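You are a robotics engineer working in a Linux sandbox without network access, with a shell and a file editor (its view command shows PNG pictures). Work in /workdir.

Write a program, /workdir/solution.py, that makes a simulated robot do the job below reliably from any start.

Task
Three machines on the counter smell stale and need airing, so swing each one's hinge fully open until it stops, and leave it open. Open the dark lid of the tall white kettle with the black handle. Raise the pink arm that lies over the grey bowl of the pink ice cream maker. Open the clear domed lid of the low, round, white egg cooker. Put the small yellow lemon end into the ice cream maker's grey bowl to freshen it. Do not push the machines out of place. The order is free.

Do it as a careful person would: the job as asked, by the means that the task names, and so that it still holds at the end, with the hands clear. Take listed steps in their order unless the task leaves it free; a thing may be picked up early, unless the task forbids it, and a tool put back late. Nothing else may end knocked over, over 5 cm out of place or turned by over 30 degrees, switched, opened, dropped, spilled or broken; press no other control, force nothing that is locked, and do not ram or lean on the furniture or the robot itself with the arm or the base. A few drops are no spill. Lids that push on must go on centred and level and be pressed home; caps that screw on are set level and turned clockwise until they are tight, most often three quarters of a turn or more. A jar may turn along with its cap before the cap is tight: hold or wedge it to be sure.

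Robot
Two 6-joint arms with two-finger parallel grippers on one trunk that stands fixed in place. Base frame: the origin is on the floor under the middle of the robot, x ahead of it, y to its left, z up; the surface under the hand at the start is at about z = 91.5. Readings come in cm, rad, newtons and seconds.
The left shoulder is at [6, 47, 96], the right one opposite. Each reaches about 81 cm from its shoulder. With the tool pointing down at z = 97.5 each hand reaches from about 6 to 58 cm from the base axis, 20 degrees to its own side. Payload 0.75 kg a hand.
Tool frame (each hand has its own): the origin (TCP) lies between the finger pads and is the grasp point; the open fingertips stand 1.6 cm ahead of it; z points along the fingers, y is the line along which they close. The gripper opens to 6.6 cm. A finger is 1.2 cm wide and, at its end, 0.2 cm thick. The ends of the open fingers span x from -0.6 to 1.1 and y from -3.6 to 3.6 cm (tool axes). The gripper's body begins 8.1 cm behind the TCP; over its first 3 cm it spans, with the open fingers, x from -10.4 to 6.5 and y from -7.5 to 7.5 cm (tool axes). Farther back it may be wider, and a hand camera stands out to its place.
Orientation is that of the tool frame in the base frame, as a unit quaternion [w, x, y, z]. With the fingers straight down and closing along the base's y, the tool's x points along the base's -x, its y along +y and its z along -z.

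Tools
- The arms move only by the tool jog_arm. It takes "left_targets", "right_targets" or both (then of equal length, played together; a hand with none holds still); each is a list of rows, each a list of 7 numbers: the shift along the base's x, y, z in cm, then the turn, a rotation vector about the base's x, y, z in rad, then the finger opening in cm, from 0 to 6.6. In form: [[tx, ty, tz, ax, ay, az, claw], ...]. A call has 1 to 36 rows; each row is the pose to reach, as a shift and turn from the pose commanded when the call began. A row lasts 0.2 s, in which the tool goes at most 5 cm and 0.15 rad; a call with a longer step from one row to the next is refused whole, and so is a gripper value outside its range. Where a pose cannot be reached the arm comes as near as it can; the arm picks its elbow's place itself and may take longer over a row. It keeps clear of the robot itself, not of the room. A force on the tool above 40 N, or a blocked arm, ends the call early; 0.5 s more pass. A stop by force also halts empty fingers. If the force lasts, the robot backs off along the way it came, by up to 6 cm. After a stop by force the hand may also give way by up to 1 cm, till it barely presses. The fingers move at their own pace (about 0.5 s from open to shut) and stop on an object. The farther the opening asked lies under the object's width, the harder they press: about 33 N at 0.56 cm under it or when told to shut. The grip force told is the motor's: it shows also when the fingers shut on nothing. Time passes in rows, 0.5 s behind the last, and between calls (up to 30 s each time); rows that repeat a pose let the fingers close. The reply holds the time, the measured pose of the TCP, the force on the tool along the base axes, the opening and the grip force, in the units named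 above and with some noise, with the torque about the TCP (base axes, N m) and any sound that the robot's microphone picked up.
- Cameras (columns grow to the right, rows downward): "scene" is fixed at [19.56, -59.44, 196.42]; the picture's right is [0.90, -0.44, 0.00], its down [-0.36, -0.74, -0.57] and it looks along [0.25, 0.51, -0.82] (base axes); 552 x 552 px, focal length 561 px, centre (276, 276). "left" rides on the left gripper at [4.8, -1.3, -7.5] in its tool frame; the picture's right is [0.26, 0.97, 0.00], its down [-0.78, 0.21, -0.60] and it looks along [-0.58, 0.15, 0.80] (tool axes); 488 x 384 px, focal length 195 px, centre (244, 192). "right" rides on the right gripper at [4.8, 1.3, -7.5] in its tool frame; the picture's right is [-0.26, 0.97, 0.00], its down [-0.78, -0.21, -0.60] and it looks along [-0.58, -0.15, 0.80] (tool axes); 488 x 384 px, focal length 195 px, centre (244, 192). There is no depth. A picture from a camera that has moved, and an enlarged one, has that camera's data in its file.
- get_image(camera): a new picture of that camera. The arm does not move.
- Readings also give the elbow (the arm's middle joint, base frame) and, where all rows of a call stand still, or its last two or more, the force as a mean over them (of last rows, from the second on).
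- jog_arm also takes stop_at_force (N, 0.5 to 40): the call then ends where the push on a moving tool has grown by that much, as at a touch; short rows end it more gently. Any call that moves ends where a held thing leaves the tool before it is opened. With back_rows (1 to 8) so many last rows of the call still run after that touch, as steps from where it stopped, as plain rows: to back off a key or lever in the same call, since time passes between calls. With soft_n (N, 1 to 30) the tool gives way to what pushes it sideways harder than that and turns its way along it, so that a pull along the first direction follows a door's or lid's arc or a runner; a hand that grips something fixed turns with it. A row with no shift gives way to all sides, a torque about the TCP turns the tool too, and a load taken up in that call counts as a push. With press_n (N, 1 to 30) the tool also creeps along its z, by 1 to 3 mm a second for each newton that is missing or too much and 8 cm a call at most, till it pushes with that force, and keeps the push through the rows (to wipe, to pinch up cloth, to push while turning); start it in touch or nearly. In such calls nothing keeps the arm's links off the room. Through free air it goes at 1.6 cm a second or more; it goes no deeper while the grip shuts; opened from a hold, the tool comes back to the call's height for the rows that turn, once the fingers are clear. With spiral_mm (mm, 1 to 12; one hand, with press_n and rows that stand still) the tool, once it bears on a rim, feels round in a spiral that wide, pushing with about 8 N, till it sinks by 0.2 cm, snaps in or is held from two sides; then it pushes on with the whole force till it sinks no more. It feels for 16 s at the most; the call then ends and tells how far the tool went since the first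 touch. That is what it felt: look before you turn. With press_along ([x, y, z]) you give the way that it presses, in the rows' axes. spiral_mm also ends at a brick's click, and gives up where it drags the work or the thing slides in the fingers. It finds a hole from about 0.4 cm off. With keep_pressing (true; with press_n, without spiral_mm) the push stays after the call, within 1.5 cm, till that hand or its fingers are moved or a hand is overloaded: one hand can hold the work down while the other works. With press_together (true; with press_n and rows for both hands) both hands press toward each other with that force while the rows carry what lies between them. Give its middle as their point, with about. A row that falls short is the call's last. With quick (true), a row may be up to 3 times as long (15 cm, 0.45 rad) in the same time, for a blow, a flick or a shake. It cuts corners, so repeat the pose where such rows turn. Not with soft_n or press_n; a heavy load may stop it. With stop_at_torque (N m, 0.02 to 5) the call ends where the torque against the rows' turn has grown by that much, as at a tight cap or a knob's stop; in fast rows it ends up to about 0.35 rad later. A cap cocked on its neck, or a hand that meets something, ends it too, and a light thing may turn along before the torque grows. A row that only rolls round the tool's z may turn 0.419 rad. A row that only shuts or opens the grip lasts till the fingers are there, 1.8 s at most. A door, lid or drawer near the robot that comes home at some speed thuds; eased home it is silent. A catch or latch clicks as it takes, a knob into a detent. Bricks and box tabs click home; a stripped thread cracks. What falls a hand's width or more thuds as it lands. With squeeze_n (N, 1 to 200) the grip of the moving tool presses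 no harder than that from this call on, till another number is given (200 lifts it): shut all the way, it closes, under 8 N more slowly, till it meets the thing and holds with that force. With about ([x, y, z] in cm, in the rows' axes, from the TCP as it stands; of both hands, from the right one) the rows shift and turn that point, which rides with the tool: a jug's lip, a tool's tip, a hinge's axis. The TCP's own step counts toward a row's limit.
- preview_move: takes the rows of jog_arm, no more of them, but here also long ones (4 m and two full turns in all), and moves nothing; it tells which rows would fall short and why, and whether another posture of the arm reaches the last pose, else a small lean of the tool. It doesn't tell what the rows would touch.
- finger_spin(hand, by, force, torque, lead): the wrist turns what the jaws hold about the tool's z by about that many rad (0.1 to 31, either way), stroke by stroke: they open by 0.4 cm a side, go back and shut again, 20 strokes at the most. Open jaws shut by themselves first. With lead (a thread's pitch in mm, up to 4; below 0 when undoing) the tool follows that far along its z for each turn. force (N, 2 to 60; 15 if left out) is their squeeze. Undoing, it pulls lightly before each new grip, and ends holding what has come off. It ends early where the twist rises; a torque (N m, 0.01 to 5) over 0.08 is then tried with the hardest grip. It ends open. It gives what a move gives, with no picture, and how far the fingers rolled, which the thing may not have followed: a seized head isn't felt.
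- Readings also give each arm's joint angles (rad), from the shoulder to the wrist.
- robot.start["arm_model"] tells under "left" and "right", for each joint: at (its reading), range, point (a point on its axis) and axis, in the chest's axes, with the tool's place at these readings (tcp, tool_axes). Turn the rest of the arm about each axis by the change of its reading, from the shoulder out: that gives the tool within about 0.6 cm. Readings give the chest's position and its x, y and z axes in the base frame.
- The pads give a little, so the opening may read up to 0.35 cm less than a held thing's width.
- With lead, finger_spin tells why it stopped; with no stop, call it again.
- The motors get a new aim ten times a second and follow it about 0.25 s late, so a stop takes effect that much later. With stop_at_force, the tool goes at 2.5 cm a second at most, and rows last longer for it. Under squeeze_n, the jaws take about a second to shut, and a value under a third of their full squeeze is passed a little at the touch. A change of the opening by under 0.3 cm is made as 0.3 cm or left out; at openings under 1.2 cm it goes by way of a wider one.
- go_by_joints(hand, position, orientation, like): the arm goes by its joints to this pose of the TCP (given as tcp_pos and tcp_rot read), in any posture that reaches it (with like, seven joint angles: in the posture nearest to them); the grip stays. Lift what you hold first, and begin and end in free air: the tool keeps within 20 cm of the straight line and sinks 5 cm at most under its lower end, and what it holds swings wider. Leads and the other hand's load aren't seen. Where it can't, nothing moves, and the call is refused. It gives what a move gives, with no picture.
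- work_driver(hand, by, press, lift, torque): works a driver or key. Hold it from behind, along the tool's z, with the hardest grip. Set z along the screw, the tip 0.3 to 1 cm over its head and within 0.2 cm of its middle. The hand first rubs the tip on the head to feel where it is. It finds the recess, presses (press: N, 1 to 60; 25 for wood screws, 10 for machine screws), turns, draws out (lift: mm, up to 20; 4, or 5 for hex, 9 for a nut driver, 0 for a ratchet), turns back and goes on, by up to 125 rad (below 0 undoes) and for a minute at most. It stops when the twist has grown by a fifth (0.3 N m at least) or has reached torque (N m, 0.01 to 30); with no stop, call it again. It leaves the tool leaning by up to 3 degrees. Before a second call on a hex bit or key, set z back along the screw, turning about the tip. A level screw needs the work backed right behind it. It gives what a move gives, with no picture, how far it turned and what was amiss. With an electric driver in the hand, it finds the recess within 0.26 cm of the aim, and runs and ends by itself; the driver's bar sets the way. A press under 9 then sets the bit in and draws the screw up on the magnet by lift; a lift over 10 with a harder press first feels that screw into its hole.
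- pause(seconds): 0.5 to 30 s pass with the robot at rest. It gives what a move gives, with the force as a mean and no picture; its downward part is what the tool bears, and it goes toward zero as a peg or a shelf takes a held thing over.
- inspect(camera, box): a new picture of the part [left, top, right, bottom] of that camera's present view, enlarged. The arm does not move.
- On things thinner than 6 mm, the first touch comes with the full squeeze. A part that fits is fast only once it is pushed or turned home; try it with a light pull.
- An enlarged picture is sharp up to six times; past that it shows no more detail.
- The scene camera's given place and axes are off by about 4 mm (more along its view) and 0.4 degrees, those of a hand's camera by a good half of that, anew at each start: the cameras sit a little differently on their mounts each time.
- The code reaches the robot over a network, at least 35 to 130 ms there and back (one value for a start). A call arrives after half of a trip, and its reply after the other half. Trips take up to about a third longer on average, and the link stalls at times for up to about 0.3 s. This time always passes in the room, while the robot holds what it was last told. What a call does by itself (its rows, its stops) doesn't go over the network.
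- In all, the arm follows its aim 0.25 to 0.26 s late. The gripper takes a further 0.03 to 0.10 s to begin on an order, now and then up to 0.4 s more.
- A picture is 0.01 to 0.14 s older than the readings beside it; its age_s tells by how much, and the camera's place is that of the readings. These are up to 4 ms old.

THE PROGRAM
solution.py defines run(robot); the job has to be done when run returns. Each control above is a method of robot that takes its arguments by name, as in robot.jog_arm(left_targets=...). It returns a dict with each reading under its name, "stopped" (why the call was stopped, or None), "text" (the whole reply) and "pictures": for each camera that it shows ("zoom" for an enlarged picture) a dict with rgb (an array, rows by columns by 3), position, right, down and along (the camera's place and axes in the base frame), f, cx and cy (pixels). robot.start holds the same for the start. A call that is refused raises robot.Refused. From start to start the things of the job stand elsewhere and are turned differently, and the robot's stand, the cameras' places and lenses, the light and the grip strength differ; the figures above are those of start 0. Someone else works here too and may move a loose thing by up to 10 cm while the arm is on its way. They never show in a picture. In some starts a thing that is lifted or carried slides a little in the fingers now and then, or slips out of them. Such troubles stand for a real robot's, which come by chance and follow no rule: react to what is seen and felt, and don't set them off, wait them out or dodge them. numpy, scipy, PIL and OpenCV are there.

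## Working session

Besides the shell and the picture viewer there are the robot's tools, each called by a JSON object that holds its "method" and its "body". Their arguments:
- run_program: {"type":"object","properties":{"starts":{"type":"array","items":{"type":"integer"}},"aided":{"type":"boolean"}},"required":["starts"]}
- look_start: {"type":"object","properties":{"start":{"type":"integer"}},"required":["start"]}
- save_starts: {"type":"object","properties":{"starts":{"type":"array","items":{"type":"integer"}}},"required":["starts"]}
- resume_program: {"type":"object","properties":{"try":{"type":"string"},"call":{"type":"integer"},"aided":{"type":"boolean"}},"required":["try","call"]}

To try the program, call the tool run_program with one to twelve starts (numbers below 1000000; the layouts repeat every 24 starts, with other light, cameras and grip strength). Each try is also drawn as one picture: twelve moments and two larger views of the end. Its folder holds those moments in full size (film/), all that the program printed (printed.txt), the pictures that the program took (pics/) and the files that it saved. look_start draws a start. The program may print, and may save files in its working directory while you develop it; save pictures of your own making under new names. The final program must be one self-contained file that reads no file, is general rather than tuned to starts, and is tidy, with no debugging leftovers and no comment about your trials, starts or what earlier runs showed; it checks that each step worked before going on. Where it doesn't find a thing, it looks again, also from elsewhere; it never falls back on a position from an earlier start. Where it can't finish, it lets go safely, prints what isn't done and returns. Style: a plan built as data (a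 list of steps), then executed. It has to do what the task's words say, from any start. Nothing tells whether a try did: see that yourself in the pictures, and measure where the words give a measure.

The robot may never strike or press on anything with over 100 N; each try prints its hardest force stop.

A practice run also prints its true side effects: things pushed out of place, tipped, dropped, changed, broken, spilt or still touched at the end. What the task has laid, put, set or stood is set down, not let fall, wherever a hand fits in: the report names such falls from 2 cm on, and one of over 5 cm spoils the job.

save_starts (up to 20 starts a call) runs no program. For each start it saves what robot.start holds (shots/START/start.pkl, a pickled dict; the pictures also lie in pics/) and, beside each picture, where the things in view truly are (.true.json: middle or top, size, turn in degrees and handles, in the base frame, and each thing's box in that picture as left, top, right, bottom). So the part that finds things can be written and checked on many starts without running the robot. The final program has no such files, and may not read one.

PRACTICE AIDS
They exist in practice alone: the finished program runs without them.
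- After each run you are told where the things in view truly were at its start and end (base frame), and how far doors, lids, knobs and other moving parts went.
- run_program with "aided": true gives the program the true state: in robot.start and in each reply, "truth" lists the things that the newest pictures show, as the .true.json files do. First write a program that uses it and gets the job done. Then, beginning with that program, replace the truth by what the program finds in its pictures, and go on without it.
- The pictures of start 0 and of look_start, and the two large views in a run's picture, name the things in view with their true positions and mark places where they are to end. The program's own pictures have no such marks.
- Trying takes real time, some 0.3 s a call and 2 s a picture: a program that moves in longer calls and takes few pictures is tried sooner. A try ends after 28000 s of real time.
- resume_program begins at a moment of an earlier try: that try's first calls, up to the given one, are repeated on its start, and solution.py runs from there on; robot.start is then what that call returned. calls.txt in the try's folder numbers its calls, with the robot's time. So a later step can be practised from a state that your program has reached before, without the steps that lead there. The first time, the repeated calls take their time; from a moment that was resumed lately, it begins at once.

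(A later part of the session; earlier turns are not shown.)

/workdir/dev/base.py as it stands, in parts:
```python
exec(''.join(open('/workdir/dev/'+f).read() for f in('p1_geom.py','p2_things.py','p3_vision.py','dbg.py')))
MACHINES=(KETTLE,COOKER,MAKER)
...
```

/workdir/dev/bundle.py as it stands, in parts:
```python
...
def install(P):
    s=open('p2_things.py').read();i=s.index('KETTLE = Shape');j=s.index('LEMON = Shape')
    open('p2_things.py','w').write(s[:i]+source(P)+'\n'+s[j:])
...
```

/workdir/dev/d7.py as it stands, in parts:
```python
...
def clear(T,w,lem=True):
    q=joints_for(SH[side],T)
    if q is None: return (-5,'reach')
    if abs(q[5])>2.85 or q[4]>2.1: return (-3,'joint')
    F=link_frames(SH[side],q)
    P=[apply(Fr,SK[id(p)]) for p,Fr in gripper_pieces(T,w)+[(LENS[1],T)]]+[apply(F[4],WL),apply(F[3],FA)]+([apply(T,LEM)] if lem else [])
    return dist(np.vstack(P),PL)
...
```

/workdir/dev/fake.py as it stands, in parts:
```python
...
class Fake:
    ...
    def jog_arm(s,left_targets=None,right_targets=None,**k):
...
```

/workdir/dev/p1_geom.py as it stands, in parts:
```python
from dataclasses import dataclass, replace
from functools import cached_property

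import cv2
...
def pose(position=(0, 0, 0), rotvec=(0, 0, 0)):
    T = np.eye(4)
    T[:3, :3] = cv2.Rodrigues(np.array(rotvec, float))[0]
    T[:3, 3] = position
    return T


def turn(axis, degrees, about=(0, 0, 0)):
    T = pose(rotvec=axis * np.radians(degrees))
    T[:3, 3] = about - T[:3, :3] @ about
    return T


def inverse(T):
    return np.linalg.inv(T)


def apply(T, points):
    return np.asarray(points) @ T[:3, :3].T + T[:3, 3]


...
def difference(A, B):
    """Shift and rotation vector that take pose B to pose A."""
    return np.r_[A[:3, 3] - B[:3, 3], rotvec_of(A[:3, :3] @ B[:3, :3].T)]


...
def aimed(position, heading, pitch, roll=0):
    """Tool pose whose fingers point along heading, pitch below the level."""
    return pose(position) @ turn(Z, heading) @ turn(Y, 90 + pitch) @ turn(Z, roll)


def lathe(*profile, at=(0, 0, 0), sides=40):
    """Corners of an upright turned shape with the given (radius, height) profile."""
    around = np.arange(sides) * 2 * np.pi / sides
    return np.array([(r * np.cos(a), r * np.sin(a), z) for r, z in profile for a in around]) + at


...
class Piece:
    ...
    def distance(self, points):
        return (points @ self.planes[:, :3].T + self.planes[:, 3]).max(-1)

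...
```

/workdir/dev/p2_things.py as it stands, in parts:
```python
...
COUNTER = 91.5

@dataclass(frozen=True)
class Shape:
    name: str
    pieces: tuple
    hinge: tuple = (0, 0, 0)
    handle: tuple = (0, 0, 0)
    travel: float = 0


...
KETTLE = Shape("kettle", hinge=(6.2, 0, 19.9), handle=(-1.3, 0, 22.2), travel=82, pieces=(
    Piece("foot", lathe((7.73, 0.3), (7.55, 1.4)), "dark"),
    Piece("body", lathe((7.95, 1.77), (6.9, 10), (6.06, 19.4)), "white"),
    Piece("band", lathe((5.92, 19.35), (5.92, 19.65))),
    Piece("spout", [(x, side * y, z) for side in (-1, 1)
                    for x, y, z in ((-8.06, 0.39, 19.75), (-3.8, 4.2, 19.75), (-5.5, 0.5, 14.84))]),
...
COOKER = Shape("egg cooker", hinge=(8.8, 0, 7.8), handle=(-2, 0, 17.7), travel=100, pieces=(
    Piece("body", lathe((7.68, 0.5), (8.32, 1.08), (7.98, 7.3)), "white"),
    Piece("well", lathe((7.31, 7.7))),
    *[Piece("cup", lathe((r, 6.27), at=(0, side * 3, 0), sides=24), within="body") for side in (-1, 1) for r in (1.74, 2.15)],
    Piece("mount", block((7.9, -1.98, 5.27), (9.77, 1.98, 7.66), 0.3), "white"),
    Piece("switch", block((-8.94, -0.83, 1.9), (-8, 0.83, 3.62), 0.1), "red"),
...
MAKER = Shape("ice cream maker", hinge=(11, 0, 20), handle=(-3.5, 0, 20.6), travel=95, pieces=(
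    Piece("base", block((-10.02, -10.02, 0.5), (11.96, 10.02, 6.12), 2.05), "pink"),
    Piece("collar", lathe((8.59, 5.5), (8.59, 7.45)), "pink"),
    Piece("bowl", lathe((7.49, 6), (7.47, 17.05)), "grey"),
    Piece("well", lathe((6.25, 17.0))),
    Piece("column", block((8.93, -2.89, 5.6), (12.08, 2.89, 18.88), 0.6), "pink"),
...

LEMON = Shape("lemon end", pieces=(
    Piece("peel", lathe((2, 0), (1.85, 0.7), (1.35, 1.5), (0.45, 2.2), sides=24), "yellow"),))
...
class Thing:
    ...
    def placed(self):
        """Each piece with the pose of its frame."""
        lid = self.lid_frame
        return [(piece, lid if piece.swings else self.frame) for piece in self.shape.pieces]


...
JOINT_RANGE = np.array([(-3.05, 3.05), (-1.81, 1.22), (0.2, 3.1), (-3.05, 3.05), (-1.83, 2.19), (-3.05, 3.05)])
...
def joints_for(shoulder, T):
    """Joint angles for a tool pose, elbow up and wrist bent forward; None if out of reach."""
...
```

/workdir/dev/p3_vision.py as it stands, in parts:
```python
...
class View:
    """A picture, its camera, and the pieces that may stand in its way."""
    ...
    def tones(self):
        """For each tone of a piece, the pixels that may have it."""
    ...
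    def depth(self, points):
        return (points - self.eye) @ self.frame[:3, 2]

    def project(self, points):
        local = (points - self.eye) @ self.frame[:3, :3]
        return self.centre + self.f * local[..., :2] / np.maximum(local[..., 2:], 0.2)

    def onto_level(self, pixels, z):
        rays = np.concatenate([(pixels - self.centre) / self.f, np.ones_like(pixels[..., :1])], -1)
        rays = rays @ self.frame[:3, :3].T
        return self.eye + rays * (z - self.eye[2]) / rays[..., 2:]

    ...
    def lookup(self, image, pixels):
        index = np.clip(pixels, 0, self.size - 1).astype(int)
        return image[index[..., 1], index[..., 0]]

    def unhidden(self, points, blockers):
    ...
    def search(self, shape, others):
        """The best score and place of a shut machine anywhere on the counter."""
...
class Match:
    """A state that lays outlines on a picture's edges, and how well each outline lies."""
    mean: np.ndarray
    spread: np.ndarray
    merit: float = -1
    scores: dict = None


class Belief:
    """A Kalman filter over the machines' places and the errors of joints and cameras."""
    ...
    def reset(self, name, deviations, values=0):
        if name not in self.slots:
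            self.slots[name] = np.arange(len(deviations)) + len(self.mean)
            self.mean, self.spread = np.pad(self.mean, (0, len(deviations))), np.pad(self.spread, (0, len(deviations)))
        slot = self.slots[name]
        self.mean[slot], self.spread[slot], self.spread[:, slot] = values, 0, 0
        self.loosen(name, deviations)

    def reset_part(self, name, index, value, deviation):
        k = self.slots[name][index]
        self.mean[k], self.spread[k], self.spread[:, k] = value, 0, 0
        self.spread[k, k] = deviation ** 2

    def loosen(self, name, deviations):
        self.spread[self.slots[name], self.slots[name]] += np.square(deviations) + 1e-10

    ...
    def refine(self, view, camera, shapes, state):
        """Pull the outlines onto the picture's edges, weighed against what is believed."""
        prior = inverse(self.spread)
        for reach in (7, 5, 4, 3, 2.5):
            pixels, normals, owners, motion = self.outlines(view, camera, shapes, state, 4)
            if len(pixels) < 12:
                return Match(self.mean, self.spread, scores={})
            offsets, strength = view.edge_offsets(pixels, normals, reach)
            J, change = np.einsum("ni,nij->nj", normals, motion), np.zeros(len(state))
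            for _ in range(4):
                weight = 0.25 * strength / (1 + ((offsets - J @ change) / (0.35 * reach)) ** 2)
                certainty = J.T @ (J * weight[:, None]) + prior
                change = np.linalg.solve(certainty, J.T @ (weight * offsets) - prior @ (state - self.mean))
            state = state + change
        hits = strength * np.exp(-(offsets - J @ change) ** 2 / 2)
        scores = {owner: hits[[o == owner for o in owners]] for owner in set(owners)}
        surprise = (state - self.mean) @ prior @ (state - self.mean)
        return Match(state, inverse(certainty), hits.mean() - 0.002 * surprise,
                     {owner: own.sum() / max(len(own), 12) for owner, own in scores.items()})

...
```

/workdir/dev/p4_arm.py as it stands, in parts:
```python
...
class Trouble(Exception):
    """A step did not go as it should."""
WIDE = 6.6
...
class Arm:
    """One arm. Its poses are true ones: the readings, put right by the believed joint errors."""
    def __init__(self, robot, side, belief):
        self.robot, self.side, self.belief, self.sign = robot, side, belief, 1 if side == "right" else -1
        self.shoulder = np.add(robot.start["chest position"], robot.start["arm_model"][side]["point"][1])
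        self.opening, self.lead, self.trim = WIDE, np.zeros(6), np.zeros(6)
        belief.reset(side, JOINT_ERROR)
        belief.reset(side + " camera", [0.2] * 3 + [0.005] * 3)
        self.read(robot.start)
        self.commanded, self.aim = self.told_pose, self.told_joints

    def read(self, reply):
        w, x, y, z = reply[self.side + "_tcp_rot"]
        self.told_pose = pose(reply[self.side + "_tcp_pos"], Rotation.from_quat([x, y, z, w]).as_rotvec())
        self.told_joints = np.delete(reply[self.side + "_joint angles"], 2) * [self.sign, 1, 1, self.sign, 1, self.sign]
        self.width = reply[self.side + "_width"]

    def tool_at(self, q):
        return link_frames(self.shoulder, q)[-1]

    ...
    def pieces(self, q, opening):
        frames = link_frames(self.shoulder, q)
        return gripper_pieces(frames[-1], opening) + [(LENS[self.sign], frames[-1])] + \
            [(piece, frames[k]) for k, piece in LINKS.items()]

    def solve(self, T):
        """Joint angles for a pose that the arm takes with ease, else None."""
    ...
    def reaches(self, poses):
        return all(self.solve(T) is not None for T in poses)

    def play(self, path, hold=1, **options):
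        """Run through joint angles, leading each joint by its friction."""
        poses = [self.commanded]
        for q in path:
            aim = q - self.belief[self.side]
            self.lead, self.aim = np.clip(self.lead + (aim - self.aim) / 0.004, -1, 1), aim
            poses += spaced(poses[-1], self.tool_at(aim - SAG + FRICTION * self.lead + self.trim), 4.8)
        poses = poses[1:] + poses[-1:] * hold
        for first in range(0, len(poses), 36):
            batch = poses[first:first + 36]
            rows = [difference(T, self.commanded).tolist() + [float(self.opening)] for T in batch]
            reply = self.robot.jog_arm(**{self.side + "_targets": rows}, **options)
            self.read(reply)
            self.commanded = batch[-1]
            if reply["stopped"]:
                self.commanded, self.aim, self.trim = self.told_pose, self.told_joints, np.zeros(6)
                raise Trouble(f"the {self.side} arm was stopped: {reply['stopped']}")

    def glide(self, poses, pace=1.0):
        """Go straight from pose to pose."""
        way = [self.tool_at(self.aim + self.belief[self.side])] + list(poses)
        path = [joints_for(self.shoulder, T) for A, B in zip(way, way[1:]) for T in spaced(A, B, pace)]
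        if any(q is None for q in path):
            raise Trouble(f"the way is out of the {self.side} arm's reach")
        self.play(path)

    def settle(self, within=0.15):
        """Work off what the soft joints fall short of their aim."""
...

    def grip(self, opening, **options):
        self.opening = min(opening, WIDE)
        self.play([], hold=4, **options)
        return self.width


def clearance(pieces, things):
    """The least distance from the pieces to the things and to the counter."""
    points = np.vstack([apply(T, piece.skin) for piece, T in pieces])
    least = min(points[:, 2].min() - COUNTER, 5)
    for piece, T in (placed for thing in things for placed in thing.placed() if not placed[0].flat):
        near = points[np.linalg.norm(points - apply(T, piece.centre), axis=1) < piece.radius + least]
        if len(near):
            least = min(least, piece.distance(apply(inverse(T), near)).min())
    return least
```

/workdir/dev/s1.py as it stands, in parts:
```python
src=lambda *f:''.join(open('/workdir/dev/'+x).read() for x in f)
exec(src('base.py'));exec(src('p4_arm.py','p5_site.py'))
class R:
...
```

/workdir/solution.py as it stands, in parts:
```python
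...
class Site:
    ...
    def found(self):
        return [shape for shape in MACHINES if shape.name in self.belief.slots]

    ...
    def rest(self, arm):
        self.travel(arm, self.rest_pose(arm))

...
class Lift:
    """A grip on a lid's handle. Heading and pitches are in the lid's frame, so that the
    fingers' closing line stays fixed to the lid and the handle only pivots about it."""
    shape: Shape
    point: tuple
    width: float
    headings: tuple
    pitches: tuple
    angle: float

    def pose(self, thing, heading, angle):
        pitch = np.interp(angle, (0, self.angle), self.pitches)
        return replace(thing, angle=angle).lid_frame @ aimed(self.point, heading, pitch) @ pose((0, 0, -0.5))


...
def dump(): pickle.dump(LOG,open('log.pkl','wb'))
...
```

View /tmp/a.png

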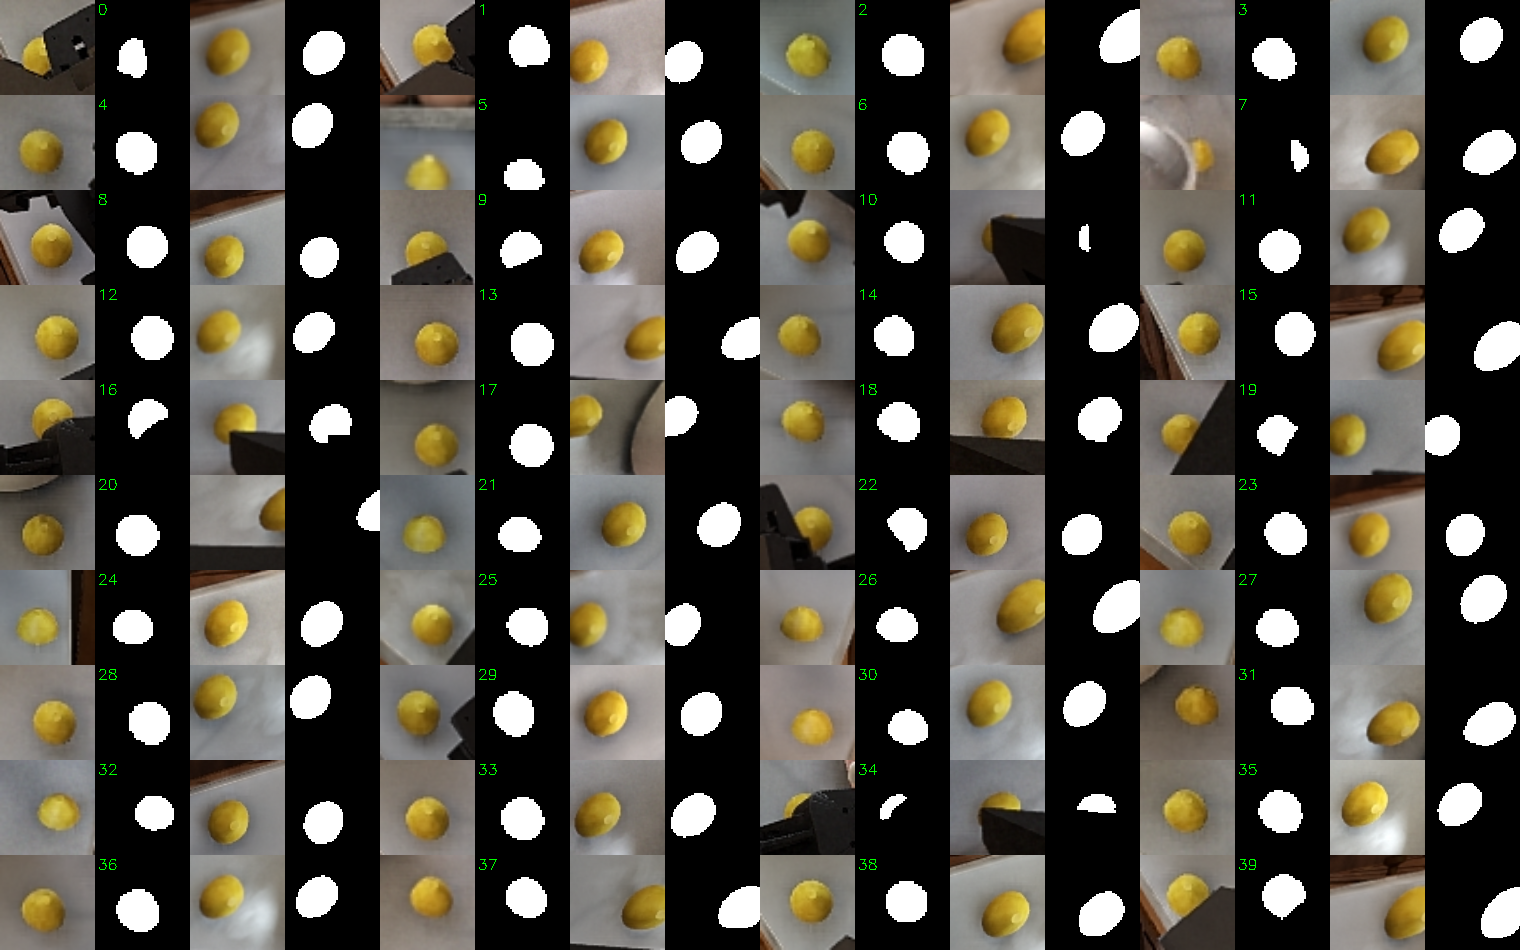

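```bash
cd /workdir/dev; cp p5_site.py old/p5_v1.py; cp p6_lids.py old/p6_v1.py; cp hooks.py old/hooks_v1.py
python3 - <<'E'
s=open('p3_vision.py').read()
s=s.replace("merit: float = -1\n    scores: dict = None","merit: float\n    scores: dict")
s=s.replace("return Match(self.mean, self.spread, scores={})","return Match(self.mean, self.spread, -np.inf, {})")
s=s.replace("hits.mean() - 0.002 * surprise,","(hits - 0.4).sum() - 0.5 * surprise,")
open('p3_vision.py','w').write(s)
s=open('p4_arm.py').read()
s=s.replace('''self.opening, self.lead, self.trim = WIDE, np.zeros(6), np.zeros(6)''','''self.opening, self.lead, self.trim, self.parked = WIDE, np.zeros(6), np.zeros(6), True''')
s=s.replace('''        self.read(robot.start)
        self.commanded, self.aim = self.told_pose, self.told_joints
''','''        self.read(robot.start)
        self.start_afresh()

    def start_afresh(self):
        self.commanded, self.aim, self.trim = self.told_pose, self.told_joints, np.zeros(6)
''')
s=s.replace('''self.opening, self.lead, self.trim, self.parked = WIDE, np.zeros(6), np.zeros(6), True''','''self.opening, self.lead, self.parked = WIDE, np.zeros(6), True''')
s=s.replace('''            reply = self.robot.jog_arm(**{self.side + "_targets": rows}, **options)
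''','''            try:
                reply = self.robot.jog_arm(**{self.side + "_targets": rows}, **options)
            except self.robot.Refused as refusal:
                self.aim = self.told_joints
                raise Trouble(f"a move of the {self.side} arm was refused: {refusal}") from None
''')
s=s.replace('''                self.commanded, self.aim, self.trim = self.told_pose, self.told_joints, np.zeros(6)
                raise''','''                self.start_afresh()
                raise''')
s=s.replace('''    def grip(self, opening, **options):
        self.opening = min(opening, WIDE)
        self.play([], hold=4, **options)
        return self.width


def clearance(pieces, things):
    """The least distance from the pieces to the things and to the counter."""''','''    def grip(self, force):
        """Shut the fingers with a limited force; gives the width at which they come to rest."""
        self.opening = 0
        for _ in range(4):
            before = self.width
            self.play([], hold=4, squeeze_n=force)
            if abs(self.width - before) < 0.1:
                break
        return self.width

    def release(self, by):
        self.opening = min(self.width + by, WIDE)
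        self.play([], hold=4)


def clearance(pieces, things, floor=COUNTER):
    """The least distance from the pieces to the things and to the floor level, up to 5 cm."""''')
s=s.replace("points[:, 2].min() - COUNTER, 5)","points[:, 2].min() - floor, 5)")
open('p4_arm.py','w').write(s)
E
cat > p5_site.py <<'E'


# ------------------------------------------------------- seeing and moving

YAW, ANGLE = 2, 3


def backed(T, by, up=0):
    """A tool pose drawn back along the fingers, and raised toward the hand's back."""
    return T @ pose((-up, 0, -by))


class Site:
    """The robot, with what it believes about the counter before it."""

    def __init__(self, robot):
        self.robot, self.belief = robot, Belief()
        self.arms = [Arm(robot, side, self.belief) for side in ("left", "right")]
        self.belief.reset("scene", [0.4, 0.4, 0.7] + [0.008] * 3)
        self.found, self.confirmed, self.taken_from = [], [], {}

    @property
    def things(self):
        return [self.belief.thing(shape) for shape in self.found]

    def arms_near(self, place):
        return sorted(self.arms, key=lambda arm: np.linalg.norm(arm.shoulder - place))

    def look(self, arm=None):
        """A new picture from an arm's camera or else the scene's, with the camera's pose as a function of the state."""
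        name = arm.side if arm else "scene"
        view, slots = View(self.robot.get_image(camera=name)["pictures"][name]), self.belief.slots
        self.belief.reset("jitter", [0.06] * 3 + [0.003] * 3)
        if arm:
            self.belief.loosen(name, np.full(6, 0.001))
            told, mount = arm.told_joints, inverse(arm.tool_at(arm.told_joints)) @ view.told_frame

        def camera(state):
            error = state[slots[name + " camera" if arm else name]] + state[slots["jitter"]]
            frame = arm.tool_at(told + state[slots[name]]) @ mount if arm else view.told_frame
            return frame @ pose(error[:3], error[3:])

        view.camera = camera
        self.align(view)
        return view

    def align(self, view):
        view.frame = view.camera(self.belief.mean)
        view.blockers = [placed for arm in self.arms for placed in arm.pieces(arm.joints, arm.width)
                         if placed[0].distance(apply(inverse(placed[1]), view.eye)) > 0.8]

    def absorb(self, view, shape=None, part=None, values=()):
        """Learn from a view if it shows the shape; for a part of its state that is in doubt, each value is tried."""
        belief = deepcopy(self.belief)
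        match = belief.match(view, view.camera, self.found)
        if part:
            slot = belief.slots[shape.name][part]
            belief.reset_part(shape.name, part, match.mean[slot], 150)
            starts = np.tile(match.mean, (len(values) + 1, 1))
            starts[1:, slot] = values
            match = max((belief.refine(view, view.camera, self.found, start) for start in starts), key=lambda m: m.merit)
        needed = [(shape.name, swings) for swings in ((False, True) if part == ANGLE else (False,))] if shape else []
        seen = match.merit > 10 and all(match.scores.get(owner, 0) > (0.3 if owner[1] else 0.4) for owner in needed)
        if seen:
            self.belief.mean, self.belief.spread = match.mean, match.spread
        self.align(view)
        return seen

    def overviews(self, hands_first=False):
        """Views of the counter: the scene camera's, and each hand's from high up before the counter's edge."""
        if not hands_first:
            yield self.look()
        for arm in reversed(self.arms):
            for y, heading in ((0.55, 30), (0.85, 10)):
                arm.opening = WIDE
                self.travel(arm, aimed((22, y * arm.shoulder[1], COUNTER + 33), heading * arm.sign, 75))
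                yield self.look(arm)
        self.park()
        yield self.look()

    def discover(self, shapes, hands_first=False):
        """Search view after view until each of the machines is found."""
        for view in self.overviews(hands_first):
            if self.found:
                self.absorb(view)
            for shape in shapes:
                score, place = (0, None) if shape in self.found else view.search(shape, self.things)
                if score > 0.2:
                    self.belief.reset(shape.name, [4, 4, 10, 0.3], [*place, 0])
                    match = self.belief.refine(view, view.camera, self.found + [shape], self.belief.mean)
                    if match.scores.get((shape.name, False), 0) > 0.4:
                        self.belief.mean, self.belief.spread = match.mean, match.spread
                        self.found.append(shape)
                    self.align(view)
            if all(shape in self.found for shape in shapes):
                return
        raise Trouble("not found: " + ", ".join(shape.name for shape in shapes if shape not in self.found))

    def inspect(self, shape):
        """Measure a machine with a hand's camera, from one place after another until it is seen."""
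        if shape not in self.found:
            self.discover([shape], hands_first=True)
        target = apply(self.belief.thing(shape).frame, Z * (shape.hinge[2] / 2 + 8))
        arm = self.arms_near(target)[0]
        bearing = np.degrees(np.arctan2(*(target - arm.shoulder)[1::-1]))
        known = shape in self.confirmed
        doubt = (ANGLE, np.arange(0, shape.travel + 6, 8)) if known else (YAW, np.arange(-165, 180, 30))
        for turned, pitch in ((0, 55), (25, 60), (-25, 60), (0, 70)):
            T = aimed(target, bearing + turned, pitch) @ pose((6, 0, -20))
            if arm.reaches([T]) and clearance(arm.pieces(arm.solve(T), WIDE), self.things) > 3:
                arm.opening = WIDE
                self.travel(arm, T)
                if self.absorb(self.look(arm), shape, *doubt):
                    self.confirmed += [] if known else [shape]
                    return self.belief.thing(shape)
        if known:
            self.belief.loosen(shape.name, [1.5, 1.5, 8, 0])
        else:
            self.found.remove(shape)
        raise Trouble(f"the {shape.name} is not seen from near")

    def travel(self, arm, T, pace=3.0):
        """Swing the joints to a pose, by a way that keeps clear of the machines; the other arm makes room."""
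        self.park(but=arm)
        start, goal, things = arm.joints, arm.solve(T), self.things
        if goal is None:
            raise Trouble(f"a pose is out of the {arm.side} arm's reach")

        def room(q):
            return clearance(arm.pieces(q, max(arm.opening, arm.width)), things)

        def drawn_back(q, by):
            return joints_for(arm.shoulder, pose(by) @ arm.tool_at(q))

        def steps(a, b):
            fine = [arm.tool_at(q) for q in np.linspace(a, b, 9)]
            moves = np.array([difference(B, A) for A, B in zip(fine, fine[1:])])
            count = 8 * max(np.linalg.norm(moves[:, :3], axis=1).max() / pace,
                            np.linalg.norm(moves[:, 3:], axis=1).max() / 0.1)
            return list(np.linspace(a, b, int(count) + 2)[1:])

        needed = min(2.5, room(start) - 0.3, room(goal) - 0.3)
        routes = [[]] + [route for by in ((-4, 0, 4), (-10, 0, 2), (-2, 0, 10), (-12, 0, 10))
                         for a, b in [(drawn_back(start, by), drawn_back(goal, by))] for route in ([b], [a], [a, b])]
        for route in routes + [[arm.solve(self.rest_pose(arm))]]:
            if any(q is None or q[2] < 0.55 or q[4] > JOINT_RANGE[4, 1] for q in route):
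                continue
            way = [start, *route, goal]
            path = [q for a, b in zip(way, way[1:]) for q in steps(a, b)]
            if all(room(q) >= needed for q in path):
                arm.trim, arm.parked = np.zeros(6), False
                return arm.play(path)
        raise Trouble(f"the {arm.side} arm has no clear way")

    def rest_pose(self, arm):
        return aimed((arm.shoulder[0] + 17, arm.shoulder[1], COUNTER + 22), 0, 85)

    def park(self, but=None):
        for arm in self.arms:
            if arm is not but and not arm.parked:
                self.travel(arm, self.rest_pose(arm))
                arm.parked = True

    def let_go(self):
        """After trouble: put back what is carried, open the fingers and draw them away."""
        for arm in self.arms:
            if arm.side in self.taken_from and arm.width > 1:
                self.travel(arm, backed(self.taken_from[arm.side], 9))
                arm.glide([backed(self.taken_from[arm.side], 0.3)])
            self.taken_from.pop(arm.side, None)
            if arm.opening < arm.width - 0.5:
                arm.release(2)
            if not arm.parked and clearance(arm.pieces(arm.joints, arm.width), self.things) < 2:
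                arm.glide([backed(arm.pose, 6)])
E
cat > p6_lids.py <<'E'


# -------------------------------------------------------------------- lids
# A stroke moves a lid on from any angle under its limit. It gives its tool
# poses for a heading, from one clear of the machine to one clear of it again.

@dataclass(frozen=True)
class Lift:
    """A grip on a lid's handle. Heading and pitches are in the lid's frame, so that the
    fingers' closing line stays fixed to the lid and the handle only pivots about it."""
    limit: float
    headings: tuple
    point: tuple
    width: float
    pitches: tuple
    angle: float

    @property
    def opening(self):
        return min(self.width + 2.5, WIDE)

    def poses(self, thing, heading):
        arc = [replace(thing, angle=angle).lid_frame
               @ backed(aimed(self.point, heading, np.interp(angle, (0, self.angle), self.pitches)), 0.5)
               for angle in np.linspace(thing.angle, self.angle, 12)]
        return [backed(arc[0], 5, 1), *arc, backed(arc[-1], 3.5, 1.5)]

    def perform(self, arm, poses):
        before, *arc, after = poses
        arm.glide([before, backed(arc[0], 0, 0.3), arc[0]])
        arm.settle()
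        if abs(arm.grip(15) - self.width) > 0.7:
            raise Trouble("the fingers missed the handle")
        arm.glide(arc[1:], 0.7)
        arm.release(2)
        arm.glide([after])


@dataclass(frozen=True)
class Push:
    """A fingertip's push on a lid's inside, from lead degrees short of it to a little beyond its stop."""
    limit: float
    headings: tuple
    point: tuple
    opening: float
    pitch: float
    lead: float
    beyond: float

    def tool(self, thing, heading, tip, pitch):
        finger = np.sign(heading) * (self.opening / 2 + 0.1) if self.opening else 0
        return thing.frame @ aimed(tip, heading, pitch) @ pose((-0.1, -finger, -1.6))

    def arc(self, thing, heading, start):
        return [self.tool(thing, heading, apply(turn(Y, angle, thing.shape.hinge), self.point), self.pitch)
                for angle in np.linspace(start, thing.shape.travel + self.beyond, 12)]

    def poses(self, thing, heading):
        arc = self.arc(thing, heading, thing.angle - self.lead)
        return [backed(arc[0], 6), *arc, backed(arc[-1], 10)]

    def perform(self, arm, poses):
        before, *arc, after = poses
        arm.glide([before, backed(arc[0], 3)])
        arm.settle()
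        arm.glide(arc, 0.5)
        arm.settle()
        arm.glide([backed(arc[-1], 1.5)], 0.3)
        arm.glide([after], 1.5)


@dataclass(frozen=True)
class Pry(Push):
    """A push that begins under a shut lid. The lower finger goes in at the spout and levers the lid
    off its catch, while its back, on the rim, holds the light kettle down. Lever: tip's x, z and pitch."""
    lever: tuple

    def tool(self, thing, heading, tip, pitch):
        across = 2.7 * np.tan(np.radians(heading))
        return thing.frame @ aimed(np.add(tip, across * Y), heading, pitch, -90) @ pose((-0.3, -WIDE / 2, -1.6))

    def poses(self, thing, heading):
        if thing.angle > 2 * self.lead:
            return super().poses(thing, heading)
        way = [self.tool(thing, heading, (x, 0, z), pitch) for x, z, pitch in self.lever]
        way += self.arc(thing, heading, 2 * self.lead)
        return [backed(way[0], 6), *way, backed(way[-1], 8)]


@dataclass(frozen=True)
class OpenLid:
    """Step: swing a machine's hinge open up to its stop."""
    goal: str
    shape: Shape
    strokes: tuple
    attempts: int = 5

    def is_done(self, site):
        return site.inspect(self.shape).angle > self.shape.travel - 4

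    def act(self, site):
        shape, thing = self.shape, site.belief.thing(self.shape)
        stroke = next(stroke for stroke in self.strokes if thing.angle < stroke.limit)
        arm, heading = self.choose(site, stroke, thing)
        arm.opening = stroke.opening
        site.travel(arm, stroke.poses(thing, heading)[0])
        site.absorb(site.look(arm), shape)
        try:
            stroke.perform(arm, stroke.poses(site.belief.thing(shape), heading))
            site.belief.reset_part(shape.name, ANGLE, getattr(stroke, "angle", shape.travel), 3)
        finally:
            site.belief.loosen(shape.name, [0.3, 0.3, 2, 0])

    def choose(self, site, stroke, thing):
        """The arm and the heading for which all poses are in reach and clear of the other machines."""
        others = [other for other in site.things if other.shape is not self.shape]
        for arm in site.arms_near(thing.frame[:3, 3]):
            for heading in stroke.headings:
                poses = stroke.poses(thing, heading)
                if arm.reaches(poses) and all(clearance(arm.pieces(arm.solve(T), WIDE), others) > 1 for T in poses):
                    return arm, heading
        raise Trouble(f"no arm gets at the {self.shape.name}")
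E
cat > p7_lemon.py <<'E'


# --------------------------------------------------------------- the lemon

PEEL = lathe((2, 0), (1.85, 0.7), (1.35, 1.5), (0.45, 2.2), sides=24)


def silhouette(pixels):
    """Convex outline of pixels, its area and its middle."""
    hull = cv2.convexHull(pixels.astype(np.float32))
    moments = cv2.moments(hull)
    return hull, moments["m00"], np.array([moments["m10"], moments["m01"]]) / max(moments["m00"], 1e-6)


def lemon_spots(view, things):
    """Yellow patches that may be the lemon end on the counter: how well each fits, and where it lies."""
    count, labels, sizes, _ = cv2.connectedComponentsWithStats(view.tones["yellow"].astype(np.uint8))
    spots = []
    for label in np.flatnonzero(sizes[1:, cv2.CC_STAT_AREA] > 30) + 1:
        patch, area, middle = silhouette(np.argwhere(labels == label)[:, ::-1] + 0.5)
        place = view.onto_level(middle, COUNTER + 1)
        if view.depth(place) < 5 or not (20 < place[0] < 70 and abs(place[1]) < 75):
            continue
        for _ in range(3):
            model, expected, centre = silhouette(view.project(PEEL + place - Z))
            place = place + view.onto_level(middle, COUNTER + 1) - view.onto_level(centre, COUNTER + 1)
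        shared = cv2.intersectConvexConvex(patch, model)[0]
        if area < 1.7 * expected and view.unhidden(place[None], [p for thing in things for p in thing.placed()])[0]:
            spots.append((shared / (area + expected - shared), place - Z))
    return sorted((spot for spot in spots if spot[0] > 0.3), key=lambda spot: -spot[0])


def grasp_pose(place, heading, pitch, roll):
    """Fingertips just off the counter, where the lemon end is widest."""
    return backed(aimed(place + Z * (0.2 + 0.7 * np.cos(np.radians(pitch))), heading, pitch, roll), 1.6) @ pose((-0.1, 0, 0))


@dataclass(frozen=True)
class PutLemon:
    """Step: set the lemon end down in the maker's bowl. Way: the tool's x, z and pitch in the maker's frame."""
    goal: str
    way: tuple
    headings: tuple
    squeeze: float
    attempts: int = 6

    def way_in(self, site):
        """The arm that serves the bowl, and its poses from before the maker down into the bowl."""
        if MAKER not in site.confirmed or site.belief.thing(MAKER).angle < MAKER.travel - 8:
            raise Trouble("the ice cream maker's bowl is not open")
        frame = site.belief.thing(MAKER).frame
        for arm in site.arms_near(frame[:3, 3]):
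            for heading in self.headings:
                poses = [frame @ aimed((x, 0, z), heading, pitch, 180) for x, z, pitch in self.way]
                if arm.reaches(poses):
                    return arm, poses
        raise Trouble("no arm reaches into the bowl")

    def is_done(self, site):
        arm, poses = self.way_in(site)
        arm.opening = WIDE
        site.travel(arm, poses[0])
        arm.glide(poses[1:2], 1.5)
        view = site.look(arm)
        site.absorb(view, MAKER)
        arm.glide(poses[:1], 1.5)
        frame = site.belief.thing(MAKER).frame
        yellow = np.argwhere(view.tones["yellow"])[:, ::-1] + 0.5
        inside = [np.linalg.norm(view.onto_level(yellow, COUNTER + z)[:, :2] - frame[:2, 3], axis=1) < 6 for z in (8.2, 17)]
        return np.all(inside, axis=0).sum() > 0.25 * silhouette(view.project(apply(frame, PEEL + 7.2 * Z)))[1]

    def act(self, site):
        arm, poses = self.way_in(site)
        self.pick(site, arm, arm.solve(poses[0]))
        site.travel(arm, poses[0], 2.0)
        arm.glide(poses[1:2])
        site.absorb(site.look(arm), MAKER)
        _, poses = self.way_in(site)
        try:
            self.check_hold(arm)
            arm.glide(poses[1:-1], 0.8)
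            arm.settle()
            arm.glide(poses[-1:], 0.4)
            arm.settle()
            arm.release(1)
            del site.taken_from[arm.side]
        finally:
            nearest = np.argmin([np.linalg.norm(T[:3, 3] - arm.pose[:3, 3]) for T in poses])
            arm.glide(poses[max(nearest - 1, 0)::-1], 0.8)

    def check_hold(self, arm):
        if not 1.5 < arm.width < 4.6:
            raise Trouble("the lemon end is not in the fingers")

    def sightings(self, site, arm):
        """Views that show something like the lemon end, each with its place."""
        for view in chain([site.look(arm)], site.overviews()):
            for _, place in lemon_spots(view, site.things)[:2]:
                yield view, place

    def pick(self, site, arm, onward):
        """Follow up each sighting until the lemon end is under the fingers, then take it."""
        for view, place in self.sightings(site, arm):
            grasp = self.close_in(site, arm, view, place, onward)
            if grasp is not None:
                arm.glide([grasp], 0.6)
                arm.settle()
                arm.grip(self.squeeze)
                self.check_hold(arm)
                site.taken_from[arm.side] = grasp
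                arm.glide([backed(grasp, 9)], 0.8)
                return self.check_hold(arm)
        raise Trouble("the lemon end is not found")

    def close_in(self, site, arm, view, place, onward):
        """Come down over the lemon end, looking at each height; start over wherever it is seen to lie instead."""
        for _ in range(5):
            grasp = self.best_grasp(site, arm, view, place, onward)
            if grasp is None:
                return None
            arm.opening = WIDE
            site.travel(arm, backed(grasp, 9))
            for height in (9, 3.2):
                arm.glide([backed(grasp, height)])
                arm.settle(0.25)
                view = site.look(arm)
                site.absorb(view)
                fit, seen = next((spot for spot in lemon_spots(view, site.things)
                                  if np.linalg.norm(spot[1] - place) < 15), (0, place))
                shift, place = seen - place, seen
                if fit < 0.55 or np.linalg.norm(shift) > 1.5:
                    break
                grasp = pose(shift) @ grasp
            else:
                arm.glide([backed(grasp, 3)])
                return grasp
            arm.glide([backed(grasp, 9)])
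            if not fit:
                return None
        return None

    def best_grasp(self, site, arm, view, place, onward):
        """The grasp with most room from the machines and from whatever else shows colour on the counter."""
        fingers = [(x, side * y, z) for side in (-1, 1) for x in (-1.5, 0, 1.5) for y in (3.5, 4.5, 5.5) for z in (0, -3)]
        coloured, things = ~(view.tones["grey"] | view.tones["yellow"]), site.things
        best, best_score = None, -np.inf
        for pitch, roll, heading in product((90, 76, 62), (0, 180), range(-180, 180, 15)):
            grasp = grasp_pose(place, heading, pitch, roll)
            joints = [arm.solve(backed(grasp, height)) for height in (0, 4.5, 9)]
            if any(q is None for q in joints):
                continue
            points = apply(grasp, fingers)
            crowded = view.lookup(coloured, view.project(points)) & view.unhidden(points, view.blockers)
            cost = 3 * crowded.mean() + 0.02 * (90 - pitch) + 0.15 * np.abs(joints[0] - onward)[3:].sum()
            if 2.5 - cost > best_score:
                room = min(clearance(arm.pieces(q, WIDE), things, 0) for q in joints)
                if room > 0.3 and min(room, 2.5) - cost > best_score:
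                    best, best_score = grasp, min(room, 2.5) - cost
        return best
E
cat > p8_plan.py <<'E'


# ---------------------------------------------------------------- the plan

@dataclass(frozen=True)
class Find:
    """Step: find the machines on the counter."""
    goal: str
    shapes: tuple
    attempts: int = 1

    def is_done(self, site):
        return all(shape in site.found for shape in self.shapes)

    def act(self, site):
        site.discover(self.shapes)


@dataclass(frozen=True)
class ClearHands:
    """Step: bring both hands back from the counter."""
    goal: str
    attempts: int = 2

    def is_done(self, site):
        return all(arm.parked for arm in site.arms)

    def act(self, site):
        site.park()


JOB = [
    OpenLid("open the kettle's lid", KETTLE, (
        Pry(limit=np.inf, headings=(15, 0, -15), point=(-2.4, 0, 19.2), opening=WIDE, pitch=10, lead=8, beyond=1.5,
            lever=((-3.75, 18.3, 56), (-3.3, 18.6, 44), (-3.1, 18.95, 32), (-3, 19.7, 20), (-2.9, 20.7, 10))),)),
    OpenLid("open the egg cooker's lid", COOKER, (
        Lift(limit=36, headings=(0, 30, -30, 60, -60), point=(-2, 0, 17.8), width=2.7, pitches=(50, -5), angle=48),
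        Push(limit=np.inf, headings=(0, 15, -15), point=(-4.8, 0, 13.7), opening=0, pitch=-8, lead=32, beyond=2))),
    OpenLid("raise the ice cream maker's arm", MAKER, (
        Lift(limit=45, headings=(0,), point=(-3.4, 0, 20.8), width=5.3, pitches=(40, -25), angle=55),
        Push(limit=np.inf, headings=(30, -30), point=(-3.2, 0, 18.8), opening=WIDE, pitch=18, lead=6, beyond=3))),
    PutLemon("put the lemon end into the ice cream maker's bowl", headings=(-30, 30), squeeze=5,
             way=((-12, 22, 50), (-5, 21.5, 43), (-0.5, 20, 43), (0.2, 16, 58), (0.2, 12.5, 71), (0.3, 10.3, 78))),
]

# The job's steps come twice: the second round makes sure that all still holds.
PLAN = [Find("find the machines", (KETTLE, COOKER, MAKER)), *JOB, *reversed(JOB[:-1]), ClearHands("draw the hands back")]


def carry_out(site, step):
    """Act until the step's own check says that it is done; tells whether it came to that."""
    for attempts_left in range(step.attempts, -1, -1):
        try:
            if step.is_done(site):
                return True
            if attempts_left:
                step.act(site)
        except Trouble as trouble:
            print(f"Trying to {step.goal}: {trouble}")
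            with suppress(Trouble):
                site.let_go()
    return False


def run(robot):
    site = Site(robot)
    done = {step.goal: carry_out(site, step) for step in PLAN}
    for goal, success in done.items():
        print("Done:" if success else "NOT DONE:", goal)
E
python3 - <<'E'
s=open('p1_geom.py').read()
s=s.replace("from dataclasses import dataclass, replace\nfrom functools import cached_property\n","from contextlib import suppress\nfrom copy import deepcopy\nfrom dataclasses import dataclass, replace\nfrom functools import cached_property\nfrom itertools import chain, product\n")
open('p1_geom.py','w').write(s)
s=open('p2_things.py').read()
i=s.index('LEMON = Shape');j=s.index('@dataclass(frozen=True)\nclass Thing')
s=s[:i]+'\n'+s[j:]
s=s.replace("@dataclass(frozen=True)\nclass Shape:","@dataclass(frozen=True, eq=False)\nclass Shape:")
s=s.replace('''    hinge: tuple = (0, 0, 0)
    handle: tuple = (0, 0, 0)
    travel: float = 0''','''    hinge: tuple
    travel: float''')
import re
s=re.sub(r" handle=\([^)]*\),","",s)
open('p2_things.py','w').write(s)
E
cat > hooks.py <<'E'
LOG=[];TRUTH={};ZOOM=False;VERBOSE=True
class Spy:
    def __init__(s,r): s.last={};s.r=r;s.start=r.start;s.Refused=r.Refused;s.see(r.start)
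    def see(s,a):
        s.last.update(a)
        for t in a.get('truth',[]): TRUTH[t['name']]=t
    def __getattr__(s,k):
        def f(**kw):
            a=getattr(s.r,k)(**kw);s.see(a)
            if k=='jog_arm':
                ex=[l for l in a['text'].split('\n') if not l.startswith(('left_','right_','chest','clock','stops so','left joints','right joints'))and l.strip()]
                if ex: say('    !',ex)
            return a
        return f
_out=open('trace.txt','w')
def say(*a): print(*a,file=_out,flush=True)
_print=print
def print(*a,**k):
    _print(*a,**k)
    if not k: say('>>>',*a)
LIDS={'kettle':'kettle lid','egg cooker':'egg cooker lid','ice cream maker':'ice cream maker arm'}
def tr(n):
    t=TRUTH.get(LIDS[n],{});return t.get('now'),t.get('pivot')
def wrap(cls,name,after=None,before=None):
    f=getattr(cls,name)
    def g(*a,**k):
        if before: before(*a,**k)
        r=f(*a,**k)
        if after: after(r,*a,**k)
        return r
    setattr(cls,name,g)
SITE=[None];LASTM=[]
_init=Site.__init__
def init(self,robot): _init(self,Spy(robot));SITE[0]=self
Site.__init__=init
def after_look(v,site,arm=None):
    p=site.robot.last['pictures'][arm.side if arm else 'scene']
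    v.entry=dict(n=len(LOG),p=p,side=arm.side if arm else None,arms={a.side:(a.told_joints,a.width) for a in site.arms},truth=dict(TRUTH),mean=site.belief.mean.copy(),spread=site.belief.spread.copy(),slots=dict(site.belief.slots),frame=v.frame,found=[s.name for s in site.found],t=site.robot.last['clock']);LOG.append(v.entry)
wrap(Site,'look',after_look)
wrap(Belief,'refine',lambda m,*a:LASTM.append(m))
def after_absorb(ok,site,view,shape=None,part=None,values=()):
    M=LASTM[-len(values)-1:] if part else LASTM[-4:];m=max(M,key=lambda m:m.merit);LASTM.clear()
    view.entry.update(after=site.belief.mean.copy(),frame=view.frame,shape=shape and shape.name,part=part,ok=ok)
    s=f"{view.entry['t']:5.0f} look {view.entry['n']} {view.entry['side']} {'ok' if ok else 'NOT SEEN'} {m.merit:.0f}"
    if shape:
        k=site.belief.slots[shape.name]
        if part: s+=' (next %.0f)'%max([x.merit for x in M if abs((x.mean[k[part]]-m.mean[k[part]]+180)%360-180)>6]+[-99])
        s+=f" {shape.name[:6]} {[round(float(m.scores.get((shape.name,j),0)),2) for j in(False,True)]} {m.mean[k]} {tr(shape.name) if TRUTH else ''}"
    say(s)
wrap(Site,'absorb',after_absorb,lambda *a,**k:LASTM.clear())
wrap(View,'search',lambda r,v,shape,o:say('      search',shape.name,'%.2f'%r[0],np.array(r[1])))
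wrap(Site,'discover',lambda r,site,*a,**k:say('      found',[(s.name[:6],site.belief[s.name].round(1).tolist()) for s in site.found],[{k[0][:3]:round(float(v),2) for k,v in m.scores.items() if not k[1]} for m in LASTM[-3:]]))
def state(arm):
    return f"{arm.side} {arm.pose[:3,3]} err {difference(arm.pose,arm.tool_at(arm.aim+arm.belief[arm.side]))[:3]} w {arm.width}"
def zoom(c,r=12):
    site=SITE[0];v=View(site.robot.start['pictures']['scene'])
    u=v.project(np.array(c));rr=r*v.f/v.depth(np.array(c));box=[int(x) for x in np.clip(np.r_[u-rr,u+rr],0,552)]
    if box[2]>box[0]+20 and box[3]>box[1]+20: site.robot.inspect(camera='scene',box=box)
wrap(Arm,'settle',lambda r,arm,*a:say('        settled',state(arm)))
def after_grip(r,arm,*a):
    say('        grip',state(arm),arm.robot.last[arm.side+'_finger_force'])
    if ZOOM: zoom(arm.pose[:3,3])
wrap(Arm,'grip',after_grip)
def before_release(arm,*a):
    say('        release',state(arm))
    if ZOOM: zoom(arm.pose[:3,3])
wrap(Arm,'release',None,before_release)
_spots=lemon_spots
def lemon_spots(view,things):
    r=_spots(view,things);say('      spots',view.entry['n'],[(round(float(f),2),p[:2].round(2).tolist()) for f,p in r],TRUTH.get('lemon end',{}).get('centre',''));return r
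def after_grasp(T,step,site,arm,*a):
    say('      grasp',None if T is None else (np.degrees(arm.solve(T)).round(),T[:3,2].round(2),'room %.1f'%clearance(arm.pieces(arm.solve(T),WIDE),site.things,0)))
wrap(PutLemon,'best_grasp',after_grasp)
wrap(PutLemon,'is_done',lambda r,*a:say('      in bowl',r))
_run=run
def run(robot):
    try: _run(robot)
    finally:
        pickle.dump(LOG,open('log.pkl','wb'))
        say('joints',*[np.degrees(SITE[0].belief[s]).round(1) for s in('left','right')])
E
cat > mk.sh <<'E'
#!/bin/bash
# mk.sh            -> clean solution;  mk.sh dev [extra.py] -> with tracing
cd /workdir/dev; F="p1_geom.py p2_things.py p3_vision.py p4_arm.py p5_site.py p6_lids.py p7_lemon.py p8_plan.py"
[ -n "$1" ] && F="$F dbg.py hooks.py $2"
cat $F > ../solution.py; python3 -c "import ast;ast.parse(open('/workdir/solution.py').read())"
E
./mk.sh; python3 -m pyflakes ../solution.py 2>&1 | head; grep -n "Shape(" p2_things.py
```

```text
python3.13: No module named pyflakes
26:KETTLE = Shape("kettle", hinge=(6.2, 0, 19.9), travel=82, pieces=(
39:COOKER = Shape("egg cooker", hinge=(8.8, 0, 7.8), travel=100, pieces=(
49:MAKER = Shape("ice cream maker", hinge=(11, 0, 20), travel=95, pieces=(
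```

```bash
cd /workdir/dev; echo "ZOOM=True" > z.py; ./mk.sh dev z.py
```

```text
(no output)
```

{"method": "run_program", "body": {"starts": [4], "aided": true}}

```text
start 4: the program ran to its end; ended at 300 s after 135 calls; force stops 1, the hardest at 40 N; side effects: none; picture: runs/012_start4/film.png
truly, at the start (base frame, cm): kettle lid middle [42.3, 12.2, 111.4], turned to -0.0 degrees (shut 0.0, open 82.0); ice cream maker arm middle [57.5, -38.0, 112.1], turned to -0.0 degrees (shut 0.0, open 95.0); egg cooker lid middle [41.9, -11.0, 104.7], turned to -0.0 degrees (shut 0.0, open 100.0); lemon end middle [34.7, -32.5, 92.6], turned 21.0 degrees; freezer bowl middle [52.1, -38.0, 103.0], turned -90.0 degrees; brown egg middle [32.0, -52.1, 94.1], turned 57.0 degrees; brown egg middle [38.4, -52.1, 94.1], turned 57.0 degrees; brown egg middle [32.0, -57.3, 94.1], turned 57.0 degrees; carrot end middle [36.0, 37.5, 93.5], turned 90.0 degrees; ice cream maker switch middle [43.6, -43.2, 94.9], turned to -0.0 degrees (shut 0.0, open 18.0); brown egg middle [38.4, -57.3, 94.1], turned 57.0 degrees; egg tray middle [35.5, -57.0, 92.6], turned 90.0 degrees; scrap dish middle [36.0, 35.5, 93.3], turned 90.0 degrees; brown egg middle [32.0, -62.5, 94.1], turned 57.0 degrees; brown egg middle [38.4, -62.5, 94.1], turned 57.0 degrees; ice cream dasher middle [54.0, -38.0, 103.5], turned to 0.0 degrees (shut 0.0, open 360.0)
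truly, at the end (base frame, cm): kettle lid middle [42.3, 7.1, 117.1], turned to 81.9 degrees (shut 0.0, open 82.0); ice cream maker arm middle [66.3, -38.0, 118.9], turned to 95.0 degrees (shut 0.0, open 95.0); egg cooker lid middle [57.7, -11.1, 107.1], turned to 100.0 degrees (shut 0.0, open 100.0); lemon end middle [54.5, -37.8, 100.0], turned -2.0 degrees; freezer bowl middle [51.9, -37.8, 103.0], turned -89.0 degrees; brown egg middle [32.0, -52.1, 94.1], turned 57.0 degrees; brown egg middle [32.0, -57.3, 94.1], turned 57.0 degrees; brown egg middle [38.4, -52.1, 94.1], turned 57.0 degrees; carrot end middle [36.0, 37.5, 93.5], turned 90.0 degrees; brown egg middle [32.0, -62.5, 94.1], turned 57.0 degrees; egg tray middle [35.5, -57.0, 92.6], turned 90.0 degrees; brown egg middle [38.4, -57.3, 94.1], turned 57.0 degrees; scrap dish middle [36.0, 35.5, 93.3], turned 90.0 degrees; ice cream maker switch middle [43.6, -43.2, 94.9], turned to -0.0 degrees (shut 0.0, open 18.0); brown egg middle [38.4, -62.5, 94.1], turned 57.0 degrees; dishwasher tablet middle [50.5, 36.2, 92.9], turned 110.0 degrees
truly, parts that move: kettle lid turns from 0 (shut) to 82 (open) degrees: -0 at the start, -0 to 82 on the way, 81.9 at the end; ice cream maker arm turns from 0 (shut) to 95 (open) degrees: -0 at the start, -0 to 95 on the way, 95 at the end; egg cooker lid turns from 0 (shut) to 100 (open) degrees: -0 at the start, -0 to 100 on the way, 100 at the end; ice cream maker switch turns from 0 (shut) to 18 (open) degrees: -0 at the start, -0 to -0 on the way, -0 at the end; ice cream dasher turns from 0 (shut) to 360 (open) degrees: 0 at the start, 0 to 0 on the way, 0 at the end; popcorn popper hood turns from 0 (shut) to 95 (open) degrees: -0 at the start, -0 to -0 on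 the way, -0 at the end; popcorn popper switch turns from 0 (shut) to 18 (open) degrees: -0 at the start, -0 to -0 on the way, -0 at the end; kettle switch turns from 0 (shut) to 14 (open) degrees: -0 at the start, -0 to -0 on the way, 0 at the end
Trying to put the lemon end into the ice cream maker's bowl: the right arm was stopped: stopped in row 12 (right hand): the held thing left the tool; the commanded pose is now the measured one
Done: find the machines
Done: open the kettle's lid
Done: open the egg cooker's lid
Done: raise the ice cream maker's arm
Done: put the lemon end into the ice cream maker's bowl
Done: draw the hands back
```

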